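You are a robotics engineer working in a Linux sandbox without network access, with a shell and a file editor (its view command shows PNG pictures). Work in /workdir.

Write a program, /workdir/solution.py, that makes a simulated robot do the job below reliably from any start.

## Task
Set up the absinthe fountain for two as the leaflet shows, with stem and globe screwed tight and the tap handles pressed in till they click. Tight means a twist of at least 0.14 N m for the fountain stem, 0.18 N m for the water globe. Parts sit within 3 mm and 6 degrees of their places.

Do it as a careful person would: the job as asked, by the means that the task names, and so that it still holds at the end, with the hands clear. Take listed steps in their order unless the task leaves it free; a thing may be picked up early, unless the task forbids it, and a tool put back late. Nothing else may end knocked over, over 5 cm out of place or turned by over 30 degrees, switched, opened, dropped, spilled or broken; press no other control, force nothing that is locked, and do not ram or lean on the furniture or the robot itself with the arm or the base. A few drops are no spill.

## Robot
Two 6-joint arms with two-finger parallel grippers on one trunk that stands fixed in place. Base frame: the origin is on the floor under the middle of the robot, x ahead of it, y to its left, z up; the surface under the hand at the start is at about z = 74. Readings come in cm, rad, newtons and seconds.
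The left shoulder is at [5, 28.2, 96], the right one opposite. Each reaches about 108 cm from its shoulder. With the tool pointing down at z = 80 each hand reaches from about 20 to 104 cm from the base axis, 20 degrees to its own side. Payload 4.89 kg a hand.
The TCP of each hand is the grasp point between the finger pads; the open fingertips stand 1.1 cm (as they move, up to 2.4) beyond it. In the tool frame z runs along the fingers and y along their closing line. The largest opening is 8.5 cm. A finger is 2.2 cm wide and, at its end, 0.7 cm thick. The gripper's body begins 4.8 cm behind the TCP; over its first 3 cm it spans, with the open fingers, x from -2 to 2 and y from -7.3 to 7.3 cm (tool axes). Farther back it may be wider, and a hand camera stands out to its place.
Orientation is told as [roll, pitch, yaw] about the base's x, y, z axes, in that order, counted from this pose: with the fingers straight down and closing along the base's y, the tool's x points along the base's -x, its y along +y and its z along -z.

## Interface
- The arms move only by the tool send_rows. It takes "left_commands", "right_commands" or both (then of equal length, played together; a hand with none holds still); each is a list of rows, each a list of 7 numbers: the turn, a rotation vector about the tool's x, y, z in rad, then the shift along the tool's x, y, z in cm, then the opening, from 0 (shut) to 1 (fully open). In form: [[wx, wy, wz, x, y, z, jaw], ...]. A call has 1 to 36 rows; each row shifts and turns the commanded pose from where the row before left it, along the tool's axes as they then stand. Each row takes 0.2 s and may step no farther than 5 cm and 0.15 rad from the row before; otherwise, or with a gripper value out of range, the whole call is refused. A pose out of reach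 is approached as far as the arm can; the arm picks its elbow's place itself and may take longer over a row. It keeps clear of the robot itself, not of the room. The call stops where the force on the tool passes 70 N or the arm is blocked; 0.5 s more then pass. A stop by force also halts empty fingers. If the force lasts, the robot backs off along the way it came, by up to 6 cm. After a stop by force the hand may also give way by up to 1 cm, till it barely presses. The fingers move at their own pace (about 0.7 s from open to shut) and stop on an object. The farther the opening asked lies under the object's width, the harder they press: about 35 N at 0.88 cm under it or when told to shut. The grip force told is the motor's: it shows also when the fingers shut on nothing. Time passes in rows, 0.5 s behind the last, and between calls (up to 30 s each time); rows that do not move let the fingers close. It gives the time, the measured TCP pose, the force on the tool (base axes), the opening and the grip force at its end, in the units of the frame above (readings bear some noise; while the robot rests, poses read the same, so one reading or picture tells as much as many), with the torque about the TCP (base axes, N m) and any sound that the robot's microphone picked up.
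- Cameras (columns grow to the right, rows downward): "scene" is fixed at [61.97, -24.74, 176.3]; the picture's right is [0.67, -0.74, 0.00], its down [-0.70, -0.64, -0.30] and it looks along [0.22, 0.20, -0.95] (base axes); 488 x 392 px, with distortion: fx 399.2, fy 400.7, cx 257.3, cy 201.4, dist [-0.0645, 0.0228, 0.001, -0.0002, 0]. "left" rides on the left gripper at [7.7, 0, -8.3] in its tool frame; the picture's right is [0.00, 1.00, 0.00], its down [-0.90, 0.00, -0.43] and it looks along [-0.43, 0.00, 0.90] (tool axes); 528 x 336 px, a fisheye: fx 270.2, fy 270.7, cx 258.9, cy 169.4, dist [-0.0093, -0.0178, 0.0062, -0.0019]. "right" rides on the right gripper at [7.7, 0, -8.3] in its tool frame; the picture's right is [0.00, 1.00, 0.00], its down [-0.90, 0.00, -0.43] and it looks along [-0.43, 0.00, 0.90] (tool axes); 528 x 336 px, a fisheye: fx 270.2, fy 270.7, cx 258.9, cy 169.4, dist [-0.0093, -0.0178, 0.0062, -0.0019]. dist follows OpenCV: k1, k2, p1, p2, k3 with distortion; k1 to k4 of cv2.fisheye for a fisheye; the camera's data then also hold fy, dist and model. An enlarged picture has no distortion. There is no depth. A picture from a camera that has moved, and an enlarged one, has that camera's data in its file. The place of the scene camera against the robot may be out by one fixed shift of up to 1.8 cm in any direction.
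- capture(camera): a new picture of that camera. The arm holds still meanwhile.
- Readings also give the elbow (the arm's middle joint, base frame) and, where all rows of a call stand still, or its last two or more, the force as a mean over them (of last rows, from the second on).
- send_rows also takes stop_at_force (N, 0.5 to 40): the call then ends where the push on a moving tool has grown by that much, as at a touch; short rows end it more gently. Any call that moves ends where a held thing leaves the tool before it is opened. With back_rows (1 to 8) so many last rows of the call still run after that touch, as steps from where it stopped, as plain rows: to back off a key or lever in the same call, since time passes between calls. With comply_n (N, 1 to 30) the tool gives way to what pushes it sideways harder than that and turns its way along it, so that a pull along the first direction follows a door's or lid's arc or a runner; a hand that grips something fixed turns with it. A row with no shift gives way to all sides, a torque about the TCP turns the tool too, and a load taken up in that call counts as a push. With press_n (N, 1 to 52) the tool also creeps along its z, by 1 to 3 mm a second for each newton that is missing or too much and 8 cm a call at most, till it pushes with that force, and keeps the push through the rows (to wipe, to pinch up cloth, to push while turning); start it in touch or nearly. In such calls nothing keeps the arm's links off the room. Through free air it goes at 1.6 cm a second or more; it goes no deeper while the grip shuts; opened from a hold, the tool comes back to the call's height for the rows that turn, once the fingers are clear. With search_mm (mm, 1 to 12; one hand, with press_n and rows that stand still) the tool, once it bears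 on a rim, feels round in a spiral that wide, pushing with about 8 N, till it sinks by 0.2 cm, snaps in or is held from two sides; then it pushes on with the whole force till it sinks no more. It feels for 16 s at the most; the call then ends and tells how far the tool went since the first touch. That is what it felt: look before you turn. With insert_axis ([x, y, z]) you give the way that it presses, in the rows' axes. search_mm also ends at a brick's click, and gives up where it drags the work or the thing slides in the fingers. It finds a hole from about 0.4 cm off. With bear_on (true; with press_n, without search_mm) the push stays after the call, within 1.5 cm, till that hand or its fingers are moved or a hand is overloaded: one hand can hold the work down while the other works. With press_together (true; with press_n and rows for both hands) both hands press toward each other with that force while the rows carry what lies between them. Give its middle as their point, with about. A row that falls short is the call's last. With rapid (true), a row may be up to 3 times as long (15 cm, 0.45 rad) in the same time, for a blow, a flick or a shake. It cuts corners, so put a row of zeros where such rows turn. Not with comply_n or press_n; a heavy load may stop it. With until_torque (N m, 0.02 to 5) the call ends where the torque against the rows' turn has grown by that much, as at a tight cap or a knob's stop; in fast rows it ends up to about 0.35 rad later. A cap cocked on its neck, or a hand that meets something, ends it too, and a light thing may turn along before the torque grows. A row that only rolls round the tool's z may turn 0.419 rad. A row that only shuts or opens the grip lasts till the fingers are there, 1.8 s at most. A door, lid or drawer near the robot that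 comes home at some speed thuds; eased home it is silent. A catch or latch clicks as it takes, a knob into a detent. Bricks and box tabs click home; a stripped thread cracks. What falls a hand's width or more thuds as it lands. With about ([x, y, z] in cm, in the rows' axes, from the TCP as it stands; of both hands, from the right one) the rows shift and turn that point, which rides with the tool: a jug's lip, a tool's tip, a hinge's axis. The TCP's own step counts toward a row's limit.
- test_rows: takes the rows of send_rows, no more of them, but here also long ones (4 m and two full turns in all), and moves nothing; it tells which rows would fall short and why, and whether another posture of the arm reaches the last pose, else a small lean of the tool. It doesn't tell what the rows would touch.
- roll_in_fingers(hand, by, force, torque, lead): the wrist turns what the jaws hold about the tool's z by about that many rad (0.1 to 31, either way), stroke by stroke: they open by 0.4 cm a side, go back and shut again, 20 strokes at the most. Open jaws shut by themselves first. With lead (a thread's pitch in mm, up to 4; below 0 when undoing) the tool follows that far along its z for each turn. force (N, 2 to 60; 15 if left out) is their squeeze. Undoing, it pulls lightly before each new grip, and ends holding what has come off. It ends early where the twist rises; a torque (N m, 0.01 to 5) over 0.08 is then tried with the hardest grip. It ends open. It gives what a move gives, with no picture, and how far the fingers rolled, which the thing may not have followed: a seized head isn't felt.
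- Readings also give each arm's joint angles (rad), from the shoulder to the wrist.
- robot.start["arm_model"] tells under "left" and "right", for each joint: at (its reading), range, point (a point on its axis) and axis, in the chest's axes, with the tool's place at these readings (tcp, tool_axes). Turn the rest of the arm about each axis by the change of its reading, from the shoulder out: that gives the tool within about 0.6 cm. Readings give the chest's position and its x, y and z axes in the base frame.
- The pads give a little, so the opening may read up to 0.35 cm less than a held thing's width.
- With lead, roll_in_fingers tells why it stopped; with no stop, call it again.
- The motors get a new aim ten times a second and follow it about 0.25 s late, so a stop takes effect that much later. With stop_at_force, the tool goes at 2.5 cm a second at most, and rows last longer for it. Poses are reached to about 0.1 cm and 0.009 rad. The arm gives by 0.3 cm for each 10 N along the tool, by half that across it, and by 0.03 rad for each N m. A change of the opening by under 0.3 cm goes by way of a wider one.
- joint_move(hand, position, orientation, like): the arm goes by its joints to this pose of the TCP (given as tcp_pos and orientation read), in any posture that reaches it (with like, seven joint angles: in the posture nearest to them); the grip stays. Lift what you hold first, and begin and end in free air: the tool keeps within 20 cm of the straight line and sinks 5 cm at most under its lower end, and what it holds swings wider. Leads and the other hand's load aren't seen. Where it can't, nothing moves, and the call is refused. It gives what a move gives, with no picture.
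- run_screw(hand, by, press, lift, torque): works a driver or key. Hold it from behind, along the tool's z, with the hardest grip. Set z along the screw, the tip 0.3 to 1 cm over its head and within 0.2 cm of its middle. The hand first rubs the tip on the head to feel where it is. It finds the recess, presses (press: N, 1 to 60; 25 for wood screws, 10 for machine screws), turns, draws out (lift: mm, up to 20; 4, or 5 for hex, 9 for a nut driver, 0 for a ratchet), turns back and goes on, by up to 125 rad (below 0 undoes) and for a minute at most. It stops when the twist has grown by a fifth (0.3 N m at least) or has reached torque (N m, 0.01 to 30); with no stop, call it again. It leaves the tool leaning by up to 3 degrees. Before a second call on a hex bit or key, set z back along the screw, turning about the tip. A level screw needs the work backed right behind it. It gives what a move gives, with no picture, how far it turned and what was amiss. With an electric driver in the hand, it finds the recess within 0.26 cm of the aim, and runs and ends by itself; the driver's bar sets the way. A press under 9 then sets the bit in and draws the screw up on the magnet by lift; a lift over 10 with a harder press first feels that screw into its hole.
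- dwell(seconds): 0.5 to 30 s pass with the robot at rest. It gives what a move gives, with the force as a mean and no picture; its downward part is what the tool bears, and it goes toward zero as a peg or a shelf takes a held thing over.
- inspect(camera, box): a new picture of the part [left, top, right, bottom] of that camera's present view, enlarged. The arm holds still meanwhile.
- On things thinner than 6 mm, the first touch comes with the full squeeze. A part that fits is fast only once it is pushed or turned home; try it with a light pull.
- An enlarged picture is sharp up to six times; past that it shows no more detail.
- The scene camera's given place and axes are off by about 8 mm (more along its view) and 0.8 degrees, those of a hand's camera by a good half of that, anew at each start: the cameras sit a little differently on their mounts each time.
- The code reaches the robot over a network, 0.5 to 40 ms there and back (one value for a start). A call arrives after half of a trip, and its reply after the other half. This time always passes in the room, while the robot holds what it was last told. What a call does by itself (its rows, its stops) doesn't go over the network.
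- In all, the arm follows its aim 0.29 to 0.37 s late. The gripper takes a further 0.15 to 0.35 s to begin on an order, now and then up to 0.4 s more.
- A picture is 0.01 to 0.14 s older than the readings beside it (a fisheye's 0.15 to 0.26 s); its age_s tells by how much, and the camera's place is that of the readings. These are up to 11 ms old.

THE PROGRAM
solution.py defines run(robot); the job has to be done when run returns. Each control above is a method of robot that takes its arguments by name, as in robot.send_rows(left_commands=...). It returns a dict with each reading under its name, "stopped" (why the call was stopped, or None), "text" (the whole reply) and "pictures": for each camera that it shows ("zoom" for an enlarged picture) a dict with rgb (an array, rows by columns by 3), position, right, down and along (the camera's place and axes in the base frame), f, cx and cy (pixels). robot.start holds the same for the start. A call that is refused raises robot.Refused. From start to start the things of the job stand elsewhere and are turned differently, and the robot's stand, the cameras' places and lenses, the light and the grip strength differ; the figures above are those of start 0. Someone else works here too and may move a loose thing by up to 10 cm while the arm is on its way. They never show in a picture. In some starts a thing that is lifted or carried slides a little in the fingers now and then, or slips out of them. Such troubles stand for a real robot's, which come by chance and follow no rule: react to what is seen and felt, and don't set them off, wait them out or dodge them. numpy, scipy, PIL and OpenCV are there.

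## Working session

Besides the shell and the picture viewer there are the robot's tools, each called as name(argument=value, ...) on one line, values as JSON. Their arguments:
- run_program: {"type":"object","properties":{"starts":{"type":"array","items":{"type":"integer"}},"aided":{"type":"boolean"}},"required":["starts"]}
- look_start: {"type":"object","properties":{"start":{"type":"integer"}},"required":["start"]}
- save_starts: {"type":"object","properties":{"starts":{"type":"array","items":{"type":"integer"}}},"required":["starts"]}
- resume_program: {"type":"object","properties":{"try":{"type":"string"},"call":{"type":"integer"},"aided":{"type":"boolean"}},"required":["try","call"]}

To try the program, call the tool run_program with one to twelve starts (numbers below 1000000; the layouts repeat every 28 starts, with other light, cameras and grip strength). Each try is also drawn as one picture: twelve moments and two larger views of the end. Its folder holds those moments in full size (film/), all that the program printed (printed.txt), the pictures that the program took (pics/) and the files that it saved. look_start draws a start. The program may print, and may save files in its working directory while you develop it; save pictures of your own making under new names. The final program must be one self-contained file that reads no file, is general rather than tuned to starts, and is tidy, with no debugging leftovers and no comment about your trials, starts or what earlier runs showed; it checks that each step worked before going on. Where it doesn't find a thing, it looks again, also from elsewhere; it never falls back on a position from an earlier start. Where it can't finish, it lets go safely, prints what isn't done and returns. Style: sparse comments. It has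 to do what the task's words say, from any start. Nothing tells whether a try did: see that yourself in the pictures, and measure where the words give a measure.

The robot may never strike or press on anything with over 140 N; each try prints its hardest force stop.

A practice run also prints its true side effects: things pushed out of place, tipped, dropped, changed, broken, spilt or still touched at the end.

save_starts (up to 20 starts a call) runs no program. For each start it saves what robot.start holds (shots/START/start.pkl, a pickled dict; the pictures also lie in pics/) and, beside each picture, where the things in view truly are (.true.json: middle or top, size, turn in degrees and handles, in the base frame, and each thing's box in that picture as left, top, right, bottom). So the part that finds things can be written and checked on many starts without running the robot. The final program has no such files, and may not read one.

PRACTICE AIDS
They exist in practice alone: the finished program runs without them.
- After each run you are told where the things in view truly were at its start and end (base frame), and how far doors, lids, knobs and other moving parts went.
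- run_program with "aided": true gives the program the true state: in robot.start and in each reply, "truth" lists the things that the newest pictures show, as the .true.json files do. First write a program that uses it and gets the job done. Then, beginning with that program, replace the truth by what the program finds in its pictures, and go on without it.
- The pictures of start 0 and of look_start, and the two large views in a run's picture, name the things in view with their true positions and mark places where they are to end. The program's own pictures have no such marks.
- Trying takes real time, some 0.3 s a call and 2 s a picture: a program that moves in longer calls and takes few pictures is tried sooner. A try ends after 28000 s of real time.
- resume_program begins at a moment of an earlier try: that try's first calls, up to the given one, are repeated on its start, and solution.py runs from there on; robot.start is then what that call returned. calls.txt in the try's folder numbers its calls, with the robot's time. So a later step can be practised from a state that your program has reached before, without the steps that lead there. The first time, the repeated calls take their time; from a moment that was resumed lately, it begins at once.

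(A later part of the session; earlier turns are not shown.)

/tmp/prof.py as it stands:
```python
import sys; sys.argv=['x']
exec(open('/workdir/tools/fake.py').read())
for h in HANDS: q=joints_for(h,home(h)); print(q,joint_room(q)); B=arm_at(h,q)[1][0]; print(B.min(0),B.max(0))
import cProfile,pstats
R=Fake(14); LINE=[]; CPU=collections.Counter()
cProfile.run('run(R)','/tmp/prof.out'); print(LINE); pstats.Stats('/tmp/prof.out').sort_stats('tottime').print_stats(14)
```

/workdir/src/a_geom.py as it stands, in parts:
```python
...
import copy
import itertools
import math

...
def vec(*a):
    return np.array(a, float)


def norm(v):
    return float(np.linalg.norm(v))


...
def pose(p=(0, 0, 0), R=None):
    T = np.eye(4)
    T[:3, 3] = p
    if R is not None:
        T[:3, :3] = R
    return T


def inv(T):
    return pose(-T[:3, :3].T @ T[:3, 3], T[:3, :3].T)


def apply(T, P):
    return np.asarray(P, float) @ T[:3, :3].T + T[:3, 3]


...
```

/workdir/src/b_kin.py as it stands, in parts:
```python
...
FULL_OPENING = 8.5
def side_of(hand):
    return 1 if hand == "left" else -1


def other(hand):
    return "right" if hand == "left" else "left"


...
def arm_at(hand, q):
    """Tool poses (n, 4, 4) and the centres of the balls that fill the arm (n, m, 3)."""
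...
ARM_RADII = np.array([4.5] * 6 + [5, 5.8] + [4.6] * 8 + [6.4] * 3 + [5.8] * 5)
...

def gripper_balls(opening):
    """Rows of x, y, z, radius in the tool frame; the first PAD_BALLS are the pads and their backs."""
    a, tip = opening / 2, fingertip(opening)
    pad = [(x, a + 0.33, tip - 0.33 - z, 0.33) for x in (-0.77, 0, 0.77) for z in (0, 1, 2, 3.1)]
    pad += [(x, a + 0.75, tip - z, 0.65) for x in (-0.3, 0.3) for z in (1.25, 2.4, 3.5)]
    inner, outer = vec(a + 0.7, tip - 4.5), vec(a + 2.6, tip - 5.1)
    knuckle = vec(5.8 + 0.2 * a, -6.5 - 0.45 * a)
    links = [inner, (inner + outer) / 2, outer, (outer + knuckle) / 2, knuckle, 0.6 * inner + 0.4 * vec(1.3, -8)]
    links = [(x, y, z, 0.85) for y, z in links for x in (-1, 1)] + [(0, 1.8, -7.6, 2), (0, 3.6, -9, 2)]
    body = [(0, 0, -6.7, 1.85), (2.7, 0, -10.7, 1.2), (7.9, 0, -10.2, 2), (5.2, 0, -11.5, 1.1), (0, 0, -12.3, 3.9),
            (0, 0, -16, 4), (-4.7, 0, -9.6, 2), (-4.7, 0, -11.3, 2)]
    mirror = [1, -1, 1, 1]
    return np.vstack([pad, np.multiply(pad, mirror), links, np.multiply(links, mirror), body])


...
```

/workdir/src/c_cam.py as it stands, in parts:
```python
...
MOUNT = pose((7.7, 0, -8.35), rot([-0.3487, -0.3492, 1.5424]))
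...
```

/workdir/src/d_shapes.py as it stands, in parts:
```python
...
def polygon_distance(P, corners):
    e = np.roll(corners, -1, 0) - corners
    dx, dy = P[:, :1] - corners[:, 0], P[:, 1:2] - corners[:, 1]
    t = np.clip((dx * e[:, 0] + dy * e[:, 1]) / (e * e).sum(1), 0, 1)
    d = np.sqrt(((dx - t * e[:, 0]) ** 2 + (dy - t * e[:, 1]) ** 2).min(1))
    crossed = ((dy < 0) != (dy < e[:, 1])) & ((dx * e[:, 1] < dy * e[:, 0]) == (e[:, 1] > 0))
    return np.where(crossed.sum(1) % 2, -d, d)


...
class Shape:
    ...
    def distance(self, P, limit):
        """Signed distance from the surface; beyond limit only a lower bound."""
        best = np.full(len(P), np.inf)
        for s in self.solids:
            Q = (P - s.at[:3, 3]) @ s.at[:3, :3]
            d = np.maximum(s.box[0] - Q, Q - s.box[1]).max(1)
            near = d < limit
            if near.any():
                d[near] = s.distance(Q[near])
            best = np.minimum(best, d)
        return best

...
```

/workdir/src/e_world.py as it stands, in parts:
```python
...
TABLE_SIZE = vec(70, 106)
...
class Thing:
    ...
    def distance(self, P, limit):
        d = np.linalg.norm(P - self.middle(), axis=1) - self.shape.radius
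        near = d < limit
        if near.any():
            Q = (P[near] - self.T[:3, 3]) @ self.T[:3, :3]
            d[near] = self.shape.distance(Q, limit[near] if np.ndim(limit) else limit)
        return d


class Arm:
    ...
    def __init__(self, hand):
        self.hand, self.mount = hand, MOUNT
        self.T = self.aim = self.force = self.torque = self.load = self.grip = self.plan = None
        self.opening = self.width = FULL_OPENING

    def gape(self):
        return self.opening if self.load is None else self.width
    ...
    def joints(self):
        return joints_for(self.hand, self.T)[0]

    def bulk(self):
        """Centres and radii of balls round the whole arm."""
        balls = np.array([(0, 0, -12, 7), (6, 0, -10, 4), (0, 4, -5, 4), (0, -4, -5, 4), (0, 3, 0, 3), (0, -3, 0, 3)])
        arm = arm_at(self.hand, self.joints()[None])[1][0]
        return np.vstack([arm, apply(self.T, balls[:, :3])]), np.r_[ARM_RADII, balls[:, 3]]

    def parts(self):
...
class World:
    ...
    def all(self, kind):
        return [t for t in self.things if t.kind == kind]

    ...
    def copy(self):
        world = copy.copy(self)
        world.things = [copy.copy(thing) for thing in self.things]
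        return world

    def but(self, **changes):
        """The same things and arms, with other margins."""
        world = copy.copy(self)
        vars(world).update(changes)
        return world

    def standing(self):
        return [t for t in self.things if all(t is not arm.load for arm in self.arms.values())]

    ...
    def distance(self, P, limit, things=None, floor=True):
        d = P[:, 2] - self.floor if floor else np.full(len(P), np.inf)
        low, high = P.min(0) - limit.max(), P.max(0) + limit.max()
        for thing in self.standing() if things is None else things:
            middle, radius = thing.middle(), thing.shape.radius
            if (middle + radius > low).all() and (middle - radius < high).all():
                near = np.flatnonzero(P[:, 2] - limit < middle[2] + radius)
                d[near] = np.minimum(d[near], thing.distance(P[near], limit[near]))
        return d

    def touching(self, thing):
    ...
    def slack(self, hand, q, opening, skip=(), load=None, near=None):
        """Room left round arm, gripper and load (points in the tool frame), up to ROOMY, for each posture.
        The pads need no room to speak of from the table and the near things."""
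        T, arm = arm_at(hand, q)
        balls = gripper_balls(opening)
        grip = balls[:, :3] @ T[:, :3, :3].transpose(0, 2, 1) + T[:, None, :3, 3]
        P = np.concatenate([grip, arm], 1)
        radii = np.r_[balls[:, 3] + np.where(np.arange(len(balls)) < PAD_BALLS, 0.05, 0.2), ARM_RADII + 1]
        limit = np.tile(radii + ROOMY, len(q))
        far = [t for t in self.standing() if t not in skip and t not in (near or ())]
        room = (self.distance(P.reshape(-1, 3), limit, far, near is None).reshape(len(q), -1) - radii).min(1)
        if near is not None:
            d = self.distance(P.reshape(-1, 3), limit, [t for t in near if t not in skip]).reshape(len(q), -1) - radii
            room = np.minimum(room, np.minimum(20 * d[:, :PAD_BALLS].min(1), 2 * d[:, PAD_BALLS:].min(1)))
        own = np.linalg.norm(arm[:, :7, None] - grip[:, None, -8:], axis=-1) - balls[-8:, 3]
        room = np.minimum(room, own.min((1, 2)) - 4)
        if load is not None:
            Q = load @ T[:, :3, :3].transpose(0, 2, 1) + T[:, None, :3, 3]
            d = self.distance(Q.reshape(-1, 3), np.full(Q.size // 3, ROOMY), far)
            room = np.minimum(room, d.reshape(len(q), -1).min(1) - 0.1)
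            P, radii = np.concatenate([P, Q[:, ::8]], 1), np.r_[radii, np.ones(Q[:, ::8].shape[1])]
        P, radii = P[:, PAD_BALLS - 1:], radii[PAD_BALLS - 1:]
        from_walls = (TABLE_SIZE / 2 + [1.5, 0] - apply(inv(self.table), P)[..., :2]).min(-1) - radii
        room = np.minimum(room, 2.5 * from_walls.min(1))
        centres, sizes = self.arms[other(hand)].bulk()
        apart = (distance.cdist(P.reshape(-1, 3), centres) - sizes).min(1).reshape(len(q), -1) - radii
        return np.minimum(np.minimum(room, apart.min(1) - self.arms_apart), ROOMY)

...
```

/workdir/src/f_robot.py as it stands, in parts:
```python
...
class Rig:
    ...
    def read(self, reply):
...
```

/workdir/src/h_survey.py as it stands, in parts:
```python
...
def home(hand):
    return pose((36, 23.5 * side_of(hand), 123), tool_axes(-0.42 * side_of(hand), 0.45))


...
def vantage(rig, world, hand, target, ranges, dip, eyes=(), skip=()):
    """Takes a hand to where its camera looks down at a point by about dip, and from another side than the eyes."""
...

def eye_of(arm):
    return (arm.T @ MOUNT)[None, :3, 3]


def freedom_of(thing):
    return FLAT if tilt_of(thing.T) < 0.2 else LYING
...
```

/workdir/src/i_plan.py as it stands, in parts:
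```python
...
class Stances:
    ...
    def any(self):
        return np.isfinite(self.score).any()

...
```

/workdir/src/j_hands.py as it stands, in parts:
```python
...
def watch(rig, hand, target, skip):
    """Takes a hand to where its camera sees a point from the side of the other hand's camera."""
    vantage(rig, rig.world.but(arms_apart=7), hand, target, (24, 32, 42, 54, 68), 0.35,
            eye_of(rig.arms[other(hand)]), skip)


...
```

```bash
cd /workdir; export OMP_NUM_THREADS=1; python3 - <<'E'
def sub(path, a, b, n=1):
    s=open(path).read(); assert s.count(a)>=1, (path,a); open(path,'w').write(s.replace(a,b) if n==0 else s.replace(a,b,n))
sub('src/h_survey.py','pose((36, 23.5 * side_of(hand), 123)','pose((41, 23.5 * side_of(hand), 124)')
d='src/d_shapes.py'; e='src/e_world.py'
sub(d,'''    e = np.roll(corners, -1, 0) - corners
    dx, dy = P[:, :1] - corners[:, 0], P[:, 1:2] - corners[:, 1]
    t = np.clip((dx * e[:, 0] + dy * e[:, 1]) / (e * e).sum(1), 0, 1)
    d = np.sqrt(((dx - t * e[:, 0]) ** 2 + (dy - t * e[:, 1]) ** 2).min(1))
    crossed = ((dy < 0) != (dy < e[:, 1])) & ((dx * e[:, 1] < dy * e[:, 0]) == (e[:, 1] > 0))
    return np.where(crossed.sum(1) % 2, -d, d)
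''','''    ex, ey = (np.vstack([corners[1:], corners[:1]]) - corners).T[..., None].astype(np.float32)
    dx, dy = (P[:, k].astype(np.float32) - corners[:, k, None].astype(np.float32) for k in (0, 1))
    t = ((dx * ex + dy * ey) / (ex * ex + ey * ey)).clip(0, 1)
    d = np.sqrt(((dx - t * ex) ** 2 + (dy - t * ey) ** 2).min(0))
    crossed = ((dy < 0) != (dy < ey)) & ((dx * ey < dy * ex) == (ey > 0))
    return np.where(np.logical_xor.reduce(crossed), -d, d)
''')
sub(d,'''            d = np.maximum(s.box[0] - Q, Q - s.box[1]).max(1)
''','''            d = np.maximum(s.box[0, :, None] - Q.T.copy(), Q.T.copy() - s.box[1, :, None]).max(0)
''')
sub(d,'''            Q = (P - s.at[:3, 3]) @ s.at[:3, :3]
            d = np.maximum(s.box[0, :, None] - Q.T.copy(), Q.T.copy() - s.box[1, :, None]).max(0)
            near = d < limit
            if near.any():
                d[near] = s.distance(Q[near])
''','''            Q = s.at[:3, :3].T @ P.T - s.at[:3, :3].T @ s.at[:3, 3:]
            d = np.maximum(s.box[0, :, None] - Q, Q - s.box[1, :, None]).max(0)
            near = d < limit
            if near.any():
                d[near] = s.distance(Q[:, near].T)
''')
sub(e,'''        d = np.linalg.norm(P - self.middle(), axis=1) - self.shape.radius
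        near = d < limit
        if near.any():
            Q = (P[near] - self.T[:3, 3]) @ self.T[:3, :3]
            d[near] = self.shape.distance(Q, limit[near] if np.ndim(limit) else limit)
        return d
''','''        return self.shape.distance((P - self.T[:3, 3]) @ self.T[:3, :3], limit)
''')
sub(e,'''        d = P[:, 2] - self.floor if floor else np.full(len(P), np.inf)
        low, high = P.min(0) - limit.max(), P.max(0) + limit.max()
        for thing in self.standing() if things is None else things:
            middle, radius = thing.middle(), thing.shape.radius
            if (middle + radius > low).all() and (middle - radius < high).all():
                near = np.flatnonzero(P[:, 2] - limit < middle[2] + radius)
                d[near] = np.minimum(d[near], thing.distance(P[near], limit[near]))
        return d
''','''        """How far points are from the things and the table; exact only within each point's limit."""
        d = P[:, 2] - self.floor if floor else np.full(len(P), np.inf)
        low, high = P.T.copy() - limit, P.T.copy() + limit
        for thing in self.standing() if things is None else things:
            middle, half = thing.middle(), np.abs(thing.T[:3, :3]) @ (thing.shape.box[1] - thing.shape.middle) + 0.2
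            near = np.flatnonzero(((low < (middle + half)[:, None]) & (high > (middle - half)[:, None])).all(0))
            if len(near):
                d[near] = np.minimum(d[near], thing.distance(P[near], limit[near]))
        return d
''')
sub(e,'''        from_walls = (TABLE_SIZE / 2 + [1.5, 0] - apply(inv(self.table), P)[..., :2]).min(-1) - radii
        room = np.minimum(room, 2.5 * from_walls.min(1))
        centres, sizes = self.arms[other(hand)].bulk()
        apart = (distance.cdist(P.reshape(-1, 3), centres) - sizes).min(1).reshape(len(q), -1) - radii
''','''        for normal, wall in zip(self.table[:3, :2].T, TABLE_SIZE / 2 + [1.5, 0]):
            room = np.minimum(room, 2.5 * (wall + normal @ self.table[:3, 3] - P @ normal - radii).min(1))
        centres, sizes = self.arms[other(hand)].bulk()
        apart = (distance.cdist(centres, P.reshape(-1, 3)) - sizes[:, None]).min(0).reshape(len(q), -1) - radii
''')
sub(e,'''        balls = np.array([(0, 0, -12, 7), (6, 0, -10, 4), (0, 4, -5, 4), (0, -4, -5, 4), (0, 3, 0, 3), (0, -3, 0, 3)])
        arm = arm_at(self.hand, self.joints()[None])[1][0]
        return np.vstack([arm, apply(self.T, balls[:, :3])]), np.r_[ARM_RADII, balls[:, 3]]
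''','''        if self.filled[0] is not self.T:
            balls = vec((0, 0, -12, 7), (6, 0, -10, 4), (0, 4, -5, 4), (0, -4, -5, 4), (0, 3, 0, 3), (0, -3, 0, 3))
            arm = arm_at(self.hand, self.joints()[None])[1][0]
            self.filled = self.T, np.vstack([arm, apply(self.T, balls[:, :3])]), np.r_[ARM_RADII, balls[:, 3]]
        return self.filled[1:]
''')
sub(e,'''        self.opening = self.width = FULL_OPENING
''','''        self.opening = self.width = FULL_OPENING
        self.filled = None, None, None
''')
sub('src/b_kin.py','def gripper_balls(opening):','@functools.cache\ndef gripper_balls(opening):')
sub('src/a_geom.py','import itertools\n','import functools\nimport itertools\n')
E
sed -i 's/^for h in HANDS: q=.*$//' /tmp/prof.py; timeout 400 python3 /tmp/prof.py | cut -c1-150 | head -22
```

```text
The fountain is set up.
['ste:R38a135', 'bar:L38', '(blind)', 'han:L30h0', 'han:L30h0', 'glo:R30h0a135', 'bas:L22', 'lid:L22', 'gla:L46', 'gla:L46', 'spo:L38h0', 'spo:L30h0',
Mon Dec 21 21:21:54 2026    /tmp/prof.out

         11650825 function calls (11642365 primitive calls) in 74.656 seconds

   Ordered by: internal time
   List reduced from 450 to 14 due to restriction <14>

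   ncalls  tottime  percall  cumtime  percall filename:lineno(function)
    60474    8.127    0.000   22.249    0.000 /workdir/src/d_shapes.py:110(distance)
     4831    6.818    0.001   27.509    0.006 /workdir/src/e_world.py:87(distance)
     2789    5.375    0.002   44.079    0.016 /workdir/src/e_world.py:103(slack)
   566283    5.083    0.000    5.083    0.000 {method 'reduce' of 'numpy.ufunc' objects}
    27073    4.923    0.000    8.274    0.000 /workdir/src/d_shapes.py:5(polygon_distance)
     3064    4.115    0.001    4.115    0.001 {built-in method scipy.spatial._distance_pybind.cdist_euclidean}
     7889    3.337    0.000   10.410    0.001 /workdir/src/b_kin.py:52(arm_at)
    60474    1.319    0.000   23.568    0.000 /workdir/src/e_world.py:20(distance)
```

```bash
cd /workdir; df -h . | tail -1; du -sh runs; ls runs/011_start7/pics | sed -n '1,4p;40,46p'; python3 - <<'E'
def sub(path, a, b, n=1):
    s=open(path).read(); assert s.count(a)>=1, (path,a); open(path,'w').write(s.replace(a,b) if n==0 else s.replace(a,b,n))
sub('src/j_hands.py','''    vantage(rig, rig.world.but(arms_apart=7), hand, target, (24, 32, 42, 54, 68), 0.35,
            eye_of(rig.arms[other(hand)]), skip)
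''','''    eye = (rig.arms[other(hand)].T @ MOUNT)[None, :3, 3]
    return any(vantage(rig, rig.world.but(arms_apart=apart), hand, target, (24, 32, 42, 54, 68), 0.35, eye, skip)
               for apart in (7, 3))
''')
sub('src/h_survey.py','''def eye_of(arm):
    return (arm.T @ MOUNT)[None, :3, 3]


''','')
E
export OMP_NUM_THREADS=1; (timeout 560 python3 tools/fake.py 1 6 9 12 13 > /tmp/f1.txt 2>&1 &) ; timeout 550 python3 tools/fake.py 14 15 16 18 19 > /tmp/f2.txt 2>&1; cat /tmp/f1.txt /tmp/f2.txt | cut -c1-200
```

```text
/dev/vda        252G  1.9G   80G   3% /
515M	runs
000_left.json
000_left.png
000_right.json
000_right.png
035_zoom.png
037_zoom.json
037_zoom.png
038_right.json
038_right.png
041_scene.json
041_scene.png
== 1
The fountain is set up.
  ste:L38a135 bar:L38f han:L30h0 han:L22h0 glo:L46h0a135 bas:L22 lid:L22 gla:L46 gla:R62 spo:L38h1 spo:L38h1 sug:R54f sug:L38
  sim 943s calls 322 pics 125 cpu 66s {'plan_move': 35, 'trapped_parts': 17, 'put': 13, 'screw': 6} OK 
== 6
At the sugar: no grip takes the sugar to its place
At the sugar: no grip takes the sugar to its place
At the sugar: no grip takes the sugar to its place
At the sugar: no grip takes the sugar to its place
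At the sugar: no grip takes the sugar to its place
At the sugar: no grip takes the sugar to its place
At the sugar: no grip takes the sugar to its place
At the sugar: no grip takes the sugar to its place
At the sugar: no grip takes the sugar to its place
At the sugar: no grip takes the sugar to its place
At the sugar: no grip takes the sugar to its place
At the sugar: no grip takes the sugar to its place
Not done: sugar, sugar
  sug:R12> ste:L54a120 bar:R38 han:L38h1 han:L38h1 glo:L54h0a90 bas:L46 lid:L46 gla:L46 gla:R46 spo:L38h1 spo:L38h1
  sim 939s calls 332 pics 136 cpu 94s {'plan_move': 70, 'trapped_parts': 16, 'put': 7, 'screw': 7} OFF ['sugar', 'sugar']
== 9
The fountain is set up.
  ste:L38a120 bar:L38 han:L38h1 han:L38h1 glo:L62h0a120 bas:L38 lid:L38 gla:R46 gla:R46> gla:L46 spo:R38h0 spo:R46h0 sug:L54f sug:L38
  sim 1015s calls 346 pics 130 cpu 62s {'plan_move': 29, 'trapped_parts': 12, 'put': 13, 'screw': 7} OK 
== 12
The fountain is set up.
  ste:L38a135 bar:L38 han:R22h0 han:L22fh0 glo:L38h0a120 bas:L22 lid:L30 gla:R46f gla:R46 spo:R38h0 spo:R38h0 sug:R38 sug:R54f
  sim 947s calls 327 pics 125 cpu 75s {'plan_move': 41, 'trapped_parts': 19, 'put': 18, 'screw': 5} OK 
== 13
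== 14
The fountain is set up.
  ste:R38a135 bar:L38 (blind) han:L30h0 han:L30h0 glo:R30h0a135 bas:L22 lid:L22 gla:L46 gla:L46 spo:L38h0 spo:L30h0 sug:L54f sug:L46
  sim 920s calls 323 pics 125 cpu 73s {'plan_move': 37, 'trapped_parts': 18, 'vantage': 9, 'put': 18, 'screw': 6} OK 
== 15
The fountain is set up.
  sug:R30> ste:L38a135 bar:R38f han:R22h0 han:L22h0 glo:L38h0a120 bas:L22 lid:R22 gla:R46 gla:R46 spo:R38h0 spo:R38h0 sug:R38 sug:R54f
  sim 976s calls 339 pics 130 cpu 59s {'plan_move': 31, 'trapped_parts': 17, 'put': 11} OK 
== 16
The fountain is set up.
  ste:L38a135 bar:L38 han:L30h0 han:L38h1 glo:L54h0a135 bas:R46 lid:L30 gla:L54 gla:R46 spo:L38h1 spo:L38h1 sug:L38 sug:R38
  sim 937s calls 323 pics 125 cpu 52s {'plan_move': 22, 'trapped_parts': 9, 'vantage': 6, 'put': 14, 'screw': 5} OK 
== 18
The fountain is set up.
  ste:R38a135 bar:L38 han:L38h0 han:R22h0 glo:L54h0a120 bas:R30 lid:R30 gla:L46 gla:R46 spo:R38h0 spo:R38h0 sug:R54f sug:R38
  sim 951s calls 328 pics 125 cpu 70s {'plan_move': 38, 'trapped_parts': 19, 'put': 15, 'screw': 7} OK 
== 19
The fountain is set up.
  ste:L38a135 bar:L38 han:R22h0 han:L38h1 glo:L38h0a135 bas:L22 lid:R22 gla:L54 gla:R46 spo:R38h0 spo:R38h0 sug:R38 sug:L54f
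  sim 935s calls 324 pics 125 cpu 69s {'plan_move': 38, 'trapped_parts': 18, 'put': 14, 'screw': 6} OK 
```

```bash
cd /workdir; ls; wc -l src/*.py tools/*.py; pgrep -af fake.py; cat /tmp/f1.txt | tail -30
```

```text
__pycache__
pics
runs
shots
solution.py
src
start0
tools
view
   117 src/a_geom.py
   106 src/b_kin.py
   135 src/c_cam.py
   212 src/d_shapes.py
   199 src/e_world.py
   124 src/f_robot.py
   284 src/g_vision.py
   181 src/h_survey.py
   205 src/i_plan.py
   215 src/j_hands.py
   239 src/k_job.py
    55 tools/dev.py
    36 tools/ex2.py
    26 tools/ex3.py
    55 tools/ex4.py
    43 tools/ex_head.py
   120 tools/fake.py
    12 tools/mkworlds.py
    12 tools/mont.py
    37 tools/pl1.py
    31 tools/pl3.py
    12 tools/sheet.py
    14 tools/truth.py
  2470 total
  ste:L38a135 bar:L38f han:L30h0 han:L22h0 glo:L46h0a135 bas:L22 lid:L22 gla:L46 gla:R62 spo:L38h1 spo:L38h1 sug:R54f sug:L38
  sim 943s calls 322 pics 125 cpu 66s {'plan_move': 35, 'trapped_parts': 17, 'put': 13, 'screw': 6} OK 
== 6
At the sugar: no grip takes the sugar to its place
At the sugar: no grip takes the sugar to its place
At the sugar: no grip takes the sugar to its place
At the sugar: no grip takes the sugar to its place
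At the sugar: no grip takes the sugar to its place
At the sugar: no grip takes the sugar to its place
At the sugar: no grip takes the sugar to its place
At the sugar: no grip takes the sugar to its place
At the sugar: no grip takes the sugar to its place
At the sugar: no grip takes the sugar to its place
At the sugar: no grip takes the sugar to its place
At the sugar: no grip takes the sugar to its place
Not done: sugar, sugar
  sug:R12> ste:L54a120 bar:R38 han:L38h1 han:L38h1 glo:L54h0a90 bas:L46 lid:L46 gla:L46 gla:R46 spo:L38h1 spo:L38h1
  sim 939s calls 332 pics 136 cpu 94s {'plan_move': 70, 'trapped_parts': 16, 'put': 7, 'screw': 7} OFF ['sugar', 'sugar']
== 9
The fountain is set up.
  ste:L38a120 bar:L38 han:L38h1 han:L38h1 glo:L62h0a120 bas:L38 lid:L38 gla:R46 gla:R46> gla:L46 spo:R38h0 spo:R46h0 sug:L54f sug:L38
  sim 1015s calls 346 pics 130 cpu 62s {'plan_move': 29, 'trapped_parts': 12, 'put': 13, 'screw': 7} OK 
== 12
The fountain is set up.
  ste:L38a135 bar:L38 han:R22h0 han:L22fh0 glo:L38h0a120 bas:L22 lid:L30 gla:R46f gla:R46 spo:R38h0 spo:R38h0 sug:R38 sug:R54f
  sim 947s calls 327 pics 125 cpu 75s {'plan_move': 41, 'trapped_parts': 19, 'put': 18, 'screw': 5} OK 
== 13
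The fountain is set up.
  ste:L38a135 bar:L38 han:L30h0 han:R30h0 glo:L54h0a135 bas:L22 lid:L30 gla:L46 gla:R46 spo:L38h1 spo:L38h1 sug:L46 sug:R46
  sim 934s calls 322 pics 125 cpu 55s {'plan_move': 31, 'trapped_parts': 16, 'put': 10} OK 
```

```bash
cd /workdir; cat src/a_*.py src/b_*.py src/c_*.py
```

```text
"""Sets up the absinthe fountain for two. Lengths are in cm, poses are 4x4 matrices in the base frame."""
import collections
import copy
import functools
import itertools
import math

import cv2
import numpy as np
from scipy import ndimage, optimize
from scipy.sparse import csgraph
from scipy.spatial import distance
from scipy.spatial.transform import Rotation

HANDS = ("left", "right")
UP = np.array([0.0, 0.0, 1.0])
TOOL_DOWN = np.diag([-1.0, 1.0, -1.0])
rad = math.radians


class Trouble(Exception):
    """A step did not work out."""


class Lost(Trouble):
    """A thing is not where it was taken to be."""

    def __init__(self, thing, how):
        super().__init__(f"the {thing.kind} {how}")
        self.thing = thing


# ---------------------------------------------------------------- poses

def vec(*a):
    return np.array(a, float)


def norm(v):
    return float(np.linalg.norm(v))


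def unit(v):
    return np.asarray(v, float) / np.linalg.norm(v, axis=-1, keepdims=True)


def wrap(a, period=2 * math.pi):
    return (a + period / 2) % period - period / 2


def rot(w):
    return cv2.Rodrigues(np.asarray(w, float))[0]


def rot_z(a):
    c, s = math.cos(a), math.sin(a)
    return np.array([[c, -s, 0], [s, c, 0], [0, 0, 1.0]])


def rotvec(R):
    return Rotation.from_matrix(R).as_rotvec()


def pose(p=(0, 0, 0), R=None):
    T = np.eye(4)
    T[:3, 3] = p
    if R is not None:
        T[:3, :3] = R
    return T


def inv(T):
    return pose(-T[:3, :3].T @ T[:3, 3], T[:3, :3].T)


def apply(T, P):
    return np.asarray(P, float) @ T[:3, :3].T + T[:3, 3]


def shifted(T, d):
    return pose(T[:3, 3] + d, T[:3, :3])


def turned(T, w, centre):
    """T turned by the rotation vector w about a point."""
    R = rot(w)
    return pose(centre + R @ (T[:3, 3] - centre), R @ T[:3, :3])


def yaw_of(T):
    return math.atan2(T[1, 0], T[0, 0])


def tilt_of(T):
    return math.acos(np.clip(T[2, 2], -1, 1))


def heading(a):
    return vec(math.cos(a), math.sin(a), 0)


def tool_axes(azimuth, pitch, roll=0.0):
    """Fingers lean from straight down toward the azimuth by pitch; at roll 0 the camera trails below."""
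    return rot_z(azimuth) @ rot([0, -pitch, 0]) @ TOOL_DOWN @ rot_z(roll)


def between(A, B, step, turn):
    """Poses on the straight way from A (left out) to B."""
    d = B[:3, 3] - A[:3, 3]
    w = rotvec(A[:3, :3].T @ B[:3, :3])
    n = max(1, math.ceil(norm(d) / step), math.ceil(norm(w) / turn))
    return [pose(A[:3, 3] + d * k / n, A[:3, :3] @ rot(w * k / n)) for k in range(1, n + 1)]


def tool_pose(reply, hand):
    R = Rotation.from_euler("xyz", reply[hand + "_orientation"]).as_matrix()
    return pose(reply[hand + "_tcp_pos"], R @ TOOL_DOWN)


# ---------------------------------------------------------------- the arm's kinematics and bulk

UPPER_ARM, FOREARM, WRIST, TOOL = 42.5, 39.22, 10.0, 24.21
SHOULDER_SIDE, WRIST_SIDE = 13.8, 13.4
JOINT_RANGE = np.array([[-2.9, 2.9], [-1.6, 1.9], [0.14, 2.8], [-1.1, 4.7], [0.3, 2.85], [-3.02, 3.02]])
FULL_OPENING = 8.5


def side_of(hand):
    return 1 if hand == "left" else -1


def other(hand):
    return "right" if hand == "left" else "left"


def arm_foot(hand):
    return vec(6, 42 * side_of(hand), 96)


def arm_plane(bearing):
    u = np.stack([np.cos(bearing), np.sin(bearing), 0 * bearing], 1)
    return u, np.cross(UP, u)


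def joints_for(hand, T):
    """Joint angles (n, 6) for tool poses, in the posture the robot starts in; nan where out of reach."""
    T = np.asarray(T).reshape(-1, 4, 4)
    s = side_of(hand)
    x, z = T[:, :3, 0], T[:, :3, 2]
    d = T[:, :3, 3] - TOOL * z - arm_foot(hand)
    with np.errstate(invalid="ignore", divide="ignore"):
        bearing = np.arctan2(d[:, 1], d[:, 0]) + s * np.arcsin(WRIST_SIDE / np.hypot(d[:, 0], d[:, 1]))
        u, n = arm_plane(bearing)
        a5 = unit(np.cross(z, n))
        r, h = ((d - WRIST * a5) * u).sum(1), d[:, 2] - WRIST * a5[:, 2]
        q3 = np.arccos((r * r + h * h - UPPER_ARM ** 2 - FOREARM ** 2) / (2 * UPPER_ARM * FOREARM))
        q2 = np.arctan2(r, h) - np.arctan2(FOREARM * np.sin(q3), UPPER_ARM + FOREARM * np.cos(q3))
        q4 = wrap(q2 + q3 - np.arctan2(-a5[:, 2], (a5 * u).sum(1)) - 1.8) + 1.8
        q5 = math.pi / 2 + s * np.arcsin(np.clip((z * n).sum(1), -1, 1))
        q6 = s * np.arctan2((np.cross(a5, x) * z).sum(1), -(a5 * x).sum(1))
    return np.stack([-s * bearing, q2, q3, q4, q5, q6], 1)


def joint_room(q):
    """How far joint angles are from their nearest limit; negative if out of range."""
    return np.nan_to_num(np.minimum(q - JOINT_RANGE[:, 0], JOINT_RANGE[:, 1] - q), nan=-1).min(-1)


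def arm_at(hand, q):
    """Tool poses (n, 4, 4) and the centres of the balls that fill the arm (n, m, 3)."""
    s, foot = side_of(hand), arm_foot(hand)
    u, n = arm_plane(-s * q[:, 0])
    sin, cos = (lambda a: np.sin(a)[:, None]), (lambda a: np.cos(a)[:, None])
    elbow = foot + UPPER_ARM * (sin(q[:, 1]) * u + cos(q[:, 1]) * UP)
    w1 = elbow + FOREARM * (sin(q[:, 1] + q[:, 2]) * u + cos(q[:, 1] + q[:, 2]) * UP)
    t = q[:, 1] + q[:, 2] - q[:, 3]
    a5 = cos(t) * u - sin(t) * UP
    z = sin(q[:, 4]) * np.cross(n, a5) - s * cos(q[:, 4]) * n
    x = -cos(q[:, 5]) * a5 + s * sin(q[:, 5]) * np.cross(z, a5)
    w2 = w1 - s * WRIST_SIDE * n
    w3 = w2 + WRIST * a5
    T = np.tile(np.eye(4), (len(q), 1, 1))
    T[:, :3] = np.stack([x, np.cross(z, x), z, w3 + TOOL * z], 2)
    inward = -s * n
    balls = [w1 + (elbow - w1) * k / 8 for k in range(8)]
    balls += [w1 - 2 * inward, w1 + 6.5 * inward, w2, w2 - 2.5 * a5, w2 + 5 * a5, w3, w3 - 2.5 * z, w3 + 4.5 * z]
    balls += [elbow + k * inward for k in (0, 7, 14.5)]
    balls += [elbow + (foot - elbow) * k / 7 + SHOULDER_SIDE * inward for k in range(1, 6)]
    return T, np.stack(balls, 1)


ARM_RADII = np.array([4.5] * 6 + [5, 5.8] + [4.6] * 8 + [6.4] * 3 + [5.8] * 5)


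def fingertip(opening):
    """How far the fingertips stand beyond the TCP."""
    return 2.43 - 5.715 + math.sqrt(5.715 ** 2 - (opening / 2 - 0.55) ** 2)


@functools.cache
def gripper_balls(opening):
    """Rows of x, y, z, radius in the tool frame; the first PAD_BALLS are the pads and their backs."""
    a, tip = opening / 2, fingertip(opening)
    pad = [(x, a + 0.33, tip - 0.33 - z, 0.33) for x in (-0.77, 0, 0.77) for z in (0, 1, 2, 3.1)]
    pad += [(x, a + 0.75, tip - z, 0.65) for x in (-0.3, 0.3) for z in (1.25, 2.4, 3.5)]
    inner, outer = vec(a + 0.7, tip - 4.5), vec(a + 2.6, tip - 5.1)
    knuckle = vec(5.8 + 0.2 * a, -6.5 - 0.45 * a)
    links = [inner, (inner + outer) / 2, outer, (outer + knuckle) / 2, knuckle, 0.6 * inner + 0.4 * vec(1.3, -8)]
    links = [(x, y, z, 0.85) for y, z in links for x in (-1, 1)] + [(0, 1.8, -7.6, 2), (0, 3.6, -9, 2)]
    body = [(0, 0, -6.7, 1.85), (2.7, 0, -10.7, 1.2), (7.9, 0, -10.2, 2), (5.2, 0, -11.5, 1.1), (0, 0, -12.3, 3.9),
            (0, 0, -16, 4), (-4.7, 0, -9.6, 2), (-4.7, 0, -11.3, 2)]
    mirror = [1, -1, 1, 1]
    return np.vstack([pad, np.multiply(pad, mirror), links, np.multiply(links, mirror), body])


PAD_BALLS = 36


def gripper_parts(T, opening):
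    """The gripper's balls at a tool pose, in groups whose hulls cover it."""
    balls = gripper_balls(opening)
    balls = np.c_[apply(T, balls[:, :3]), balls[:, 3] + np.where(np.arange(len(balls)) < PAD_BALLS, 0.12, 0.35)]
    return [*np.split(balls[:PAD_BALLS], 2), *balls[PAD_BALLS:, None]]


# ---------------------------------------------------------------- cameras

MOUNT = pose((7.7, 0, -8.35), rot([-0.3487, -0.3492, 1.5424]))
LEVELS = 10000


class View:
    """A picture with its lens and the camera's pose (x right, y down, z along)."""

    def __init__(self, picture, camera, tool=None):
        self.rgb = np.ascontiguousarray(picture["rgb"])
        self.camera, self.tool, self.opening = camera, tool, FULL_OPENING
        self.f = vec(picture["f"], picture.get("fy") or picture["f"])
        self.c = vec(picture["cx"], picture["cy"]) - 0.5
        self.model = picture.get("model")
        self.dist = picture.get("dist")
        axes = np.column_stack([picture["right"], picture["down"], picture["along"]])
        self.told = pose(picture["position"], Rotation.from_matrix(axes).as_matrix())
        self.T = self.told
        self.size = vec(self.rgb.shape[1], self.rgb.shape[0])
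        self.others, self.layers = [], {}

    def lens(self, Q):
        if self.model == "fisheye":
            r = np.maximum(np.hypot(Q[..., 0], Q[..., 1]), 1e-9)
            t = np.arctan2(r, Q[..., 2])
            t2 = np.minimum(t * t, 1.7)
            k = self.dist
            xy = Q[..., :2] * (t * (1 + t2 * (k[0] + t2 * (k[1] + t2 * (k[2] + t2 * k[3])))) / r)[..., None]
        else:
            xy = Q[..., :2] / np.maximum(Q[..., 2:], 1e-3)
            if self.model == "radial":
                k1, k2, p1, p2, k3 = self.dist
                x, y = xy[..., 0], xy[..., 1]
                r2 = np.minimum(x * x + y * y, 1.0)
                g = 1 + r2 * (k1 + r2 * (k2 + r2 * k3))
                xy = np.stack([x * g + 2 * p1 * x * y + p2 * (r2 + 2 * x * x),
                               y * g + 2 * p2 * x * y + p1 * (r2 + 2 * y * y)], -1)
        return xy * self.f + self.c

    def project(self, P, T=None):
        T = self.T if T is None else T
        return self.lens((np.asarray(P, float) - T[:3, 3]) @ T[:3, :3])

    def rays(self, uv):
        uv = np.asarray(uv, float)
        guess = (uv - self.c) / self.f
        for _ in range(8):
            if self.model == "fisheye":
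                t = np.maximum(np.linalg.norm(guess, axis=-1, keepdims=True), 1e-9)
                Q = np.concatenate([guess / t * np.sin(t), np.cos(t)], -1)
            else:
                Q = np.concatenate([guess, np.ones_like(guess[..., :1])], -1)
            guess = guess + (uv - self.lens(Q)) / self.f
        return unit(Q) @ self.T[:3, :3].T

    def on_plane(self, uv, z):
        d = self.rays(uv)
        return self.T[:3, 3] + d * ((z - self.T[2, 3]) / np.minimum(d[..., 2:], -1e-6))

    def inside(self, uv, margin=0):
        return ((uv >= margin) & (uv <= self.size - 1 - margin)).all(-1)

    def scale(self, P):
        """Pixels to the cm at a point."""
        return self.f[0] / norm(P - self.T[:3, 3])

    def layer(self, make, *args):
        if (make, args) not in self.layers:
            self.layers[make, args] = make(self, *args)
        return self.layers[make, args]

    def pixels(self, uv, depth=250):
        """Flat pixel numbers, and whether the room shows there up to that depth."""
        u, v = (np.clip(uv[..., k] + 0.5, 0, self.size[k] - 1).astype(np.int32) for k in (0, 1))
        at = v * self.rgb.shape[1] + u
        return at, self.layer(open_sight).ravel()[at] >= np.minimum(depth, 250)


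def open_sight(view):
    """For each pixel: how far the sight goes before it meets the robot itself."""
    free = np.full(view.rgb.shape[:2], 255, np.uint8)
    eye, around = view.T[:3, 3], ring(1, 0, 0.4)[0] @ view.T[:3, :3].T
    parts = [(norm(balls[:, :3].mean(0) - eye) - 0.5, balls) for balls in view.others]
    if view.tool is not None:
        parts += [(0, balls) for balls in gripper_parts(view.tool, view.opening)[:-7]]
    for depth, balls in sorted(parts, key=lambda part: -part[0]):
        if (unit(balls[:, :3] - eye) @ view.T[:3, 2]).min() > 0.3:
            rim = view.project((balls[:, None, :3] + balls[:, 3, None, None] * around).reshape(-1, 3))
            cv2.fillConvexPoly(free, cv2.convexHull(rim.round().astype(np.int32)), int(depth))
    if view.model == "fisheye":
        y, x = np.indices(free.shape)
        free[np.hypot(x - view.c[0], y - view.c[1]) > view.f[0]] = 0
    free[:2] = free[-2:] = free[:, :2] = free[:, -2:] = 0
    return free


def smooth(view, blur):
    """The logarithm of the colours, in steps of 1 / LEVELS."""
    return (LEVELS * cv2.GaussianBlur(np.log(view.rgb.astype(np.float32) + 25), (0, 0), blur)).astype(np.uint16)


def table_blue(view):
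    L = smooth(view, 1.0) / LEVELS
    blue = L[..., 2] - L[..., 0]
    return (blue > 0.14) & (L[..., 1] - L[..., 0] < 0.62 * blue)


def slopes(view):
    """Strength and direction of the edges."""
    L = smooth(view, 1.0).astype(np.float32) / LEVELS
    gx, gy = cv2.Sobel(L, -1, 1, 0) / 8, cv2.Sobel(L, -1, 0, 1) / 8
    c, s = (gx * gx - gy * gy).mean(2), 2 * (gx * gy).mean(2)
    return np.array([np.hypot(c, s) ** 0.5, np.arctan2(s, c) / 2], np.float16)


def edge_maps(view, slop):
    """For eight directions: how clearly such an edge passes within slop pixels, less the clutter there."""
    strength, angle = view.layer(slopes).astype(np.float32)
    y, x = np.indices(strength.shape, np.float32)
    dx, dy = np.cos(angle), np.sin(angle)
    beside = np.maximum(*(cv2.remap(strength, x + k * dx, y + k * dy, cv2.INTER_LINEAR) for k in (-1, 1)))
    crest = np.clip((strength - 0.008) / 0.04, 0, 1) * (strength >= 0.97 * beside)
    disc = cv2.getStructuringElement(cv2.MORPH_ELLIPSE, (2 * slop + 1,) * 2)
    maps = np.stack([cv2.GaussianBlur(cv2.dilate(crest * np.maximum(np.cos(2 * angle - k * math.pi / 4), 0) ** 2, disc),
                                      (0, 0), 0.5 + 0.3 * slop) for k in range(8)], -1)
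    return (100 * (maps - 0.6 * maps.mean(-1, keepdims=True))).astype(np.int8).reshape(-1, 8)


def bare_table(view, slop):
    """Pixels that plainly show the table, and nothing else within slop pixels."""
    bare = view.layer(table_blue) & (view.layer(slopes)[0] < 0.035)
    return cv2.erode(bare.astype(np.uint8), np.ones((2 * slop + 1,) * 2, np.uint8)).astype(bool).ravel()
```

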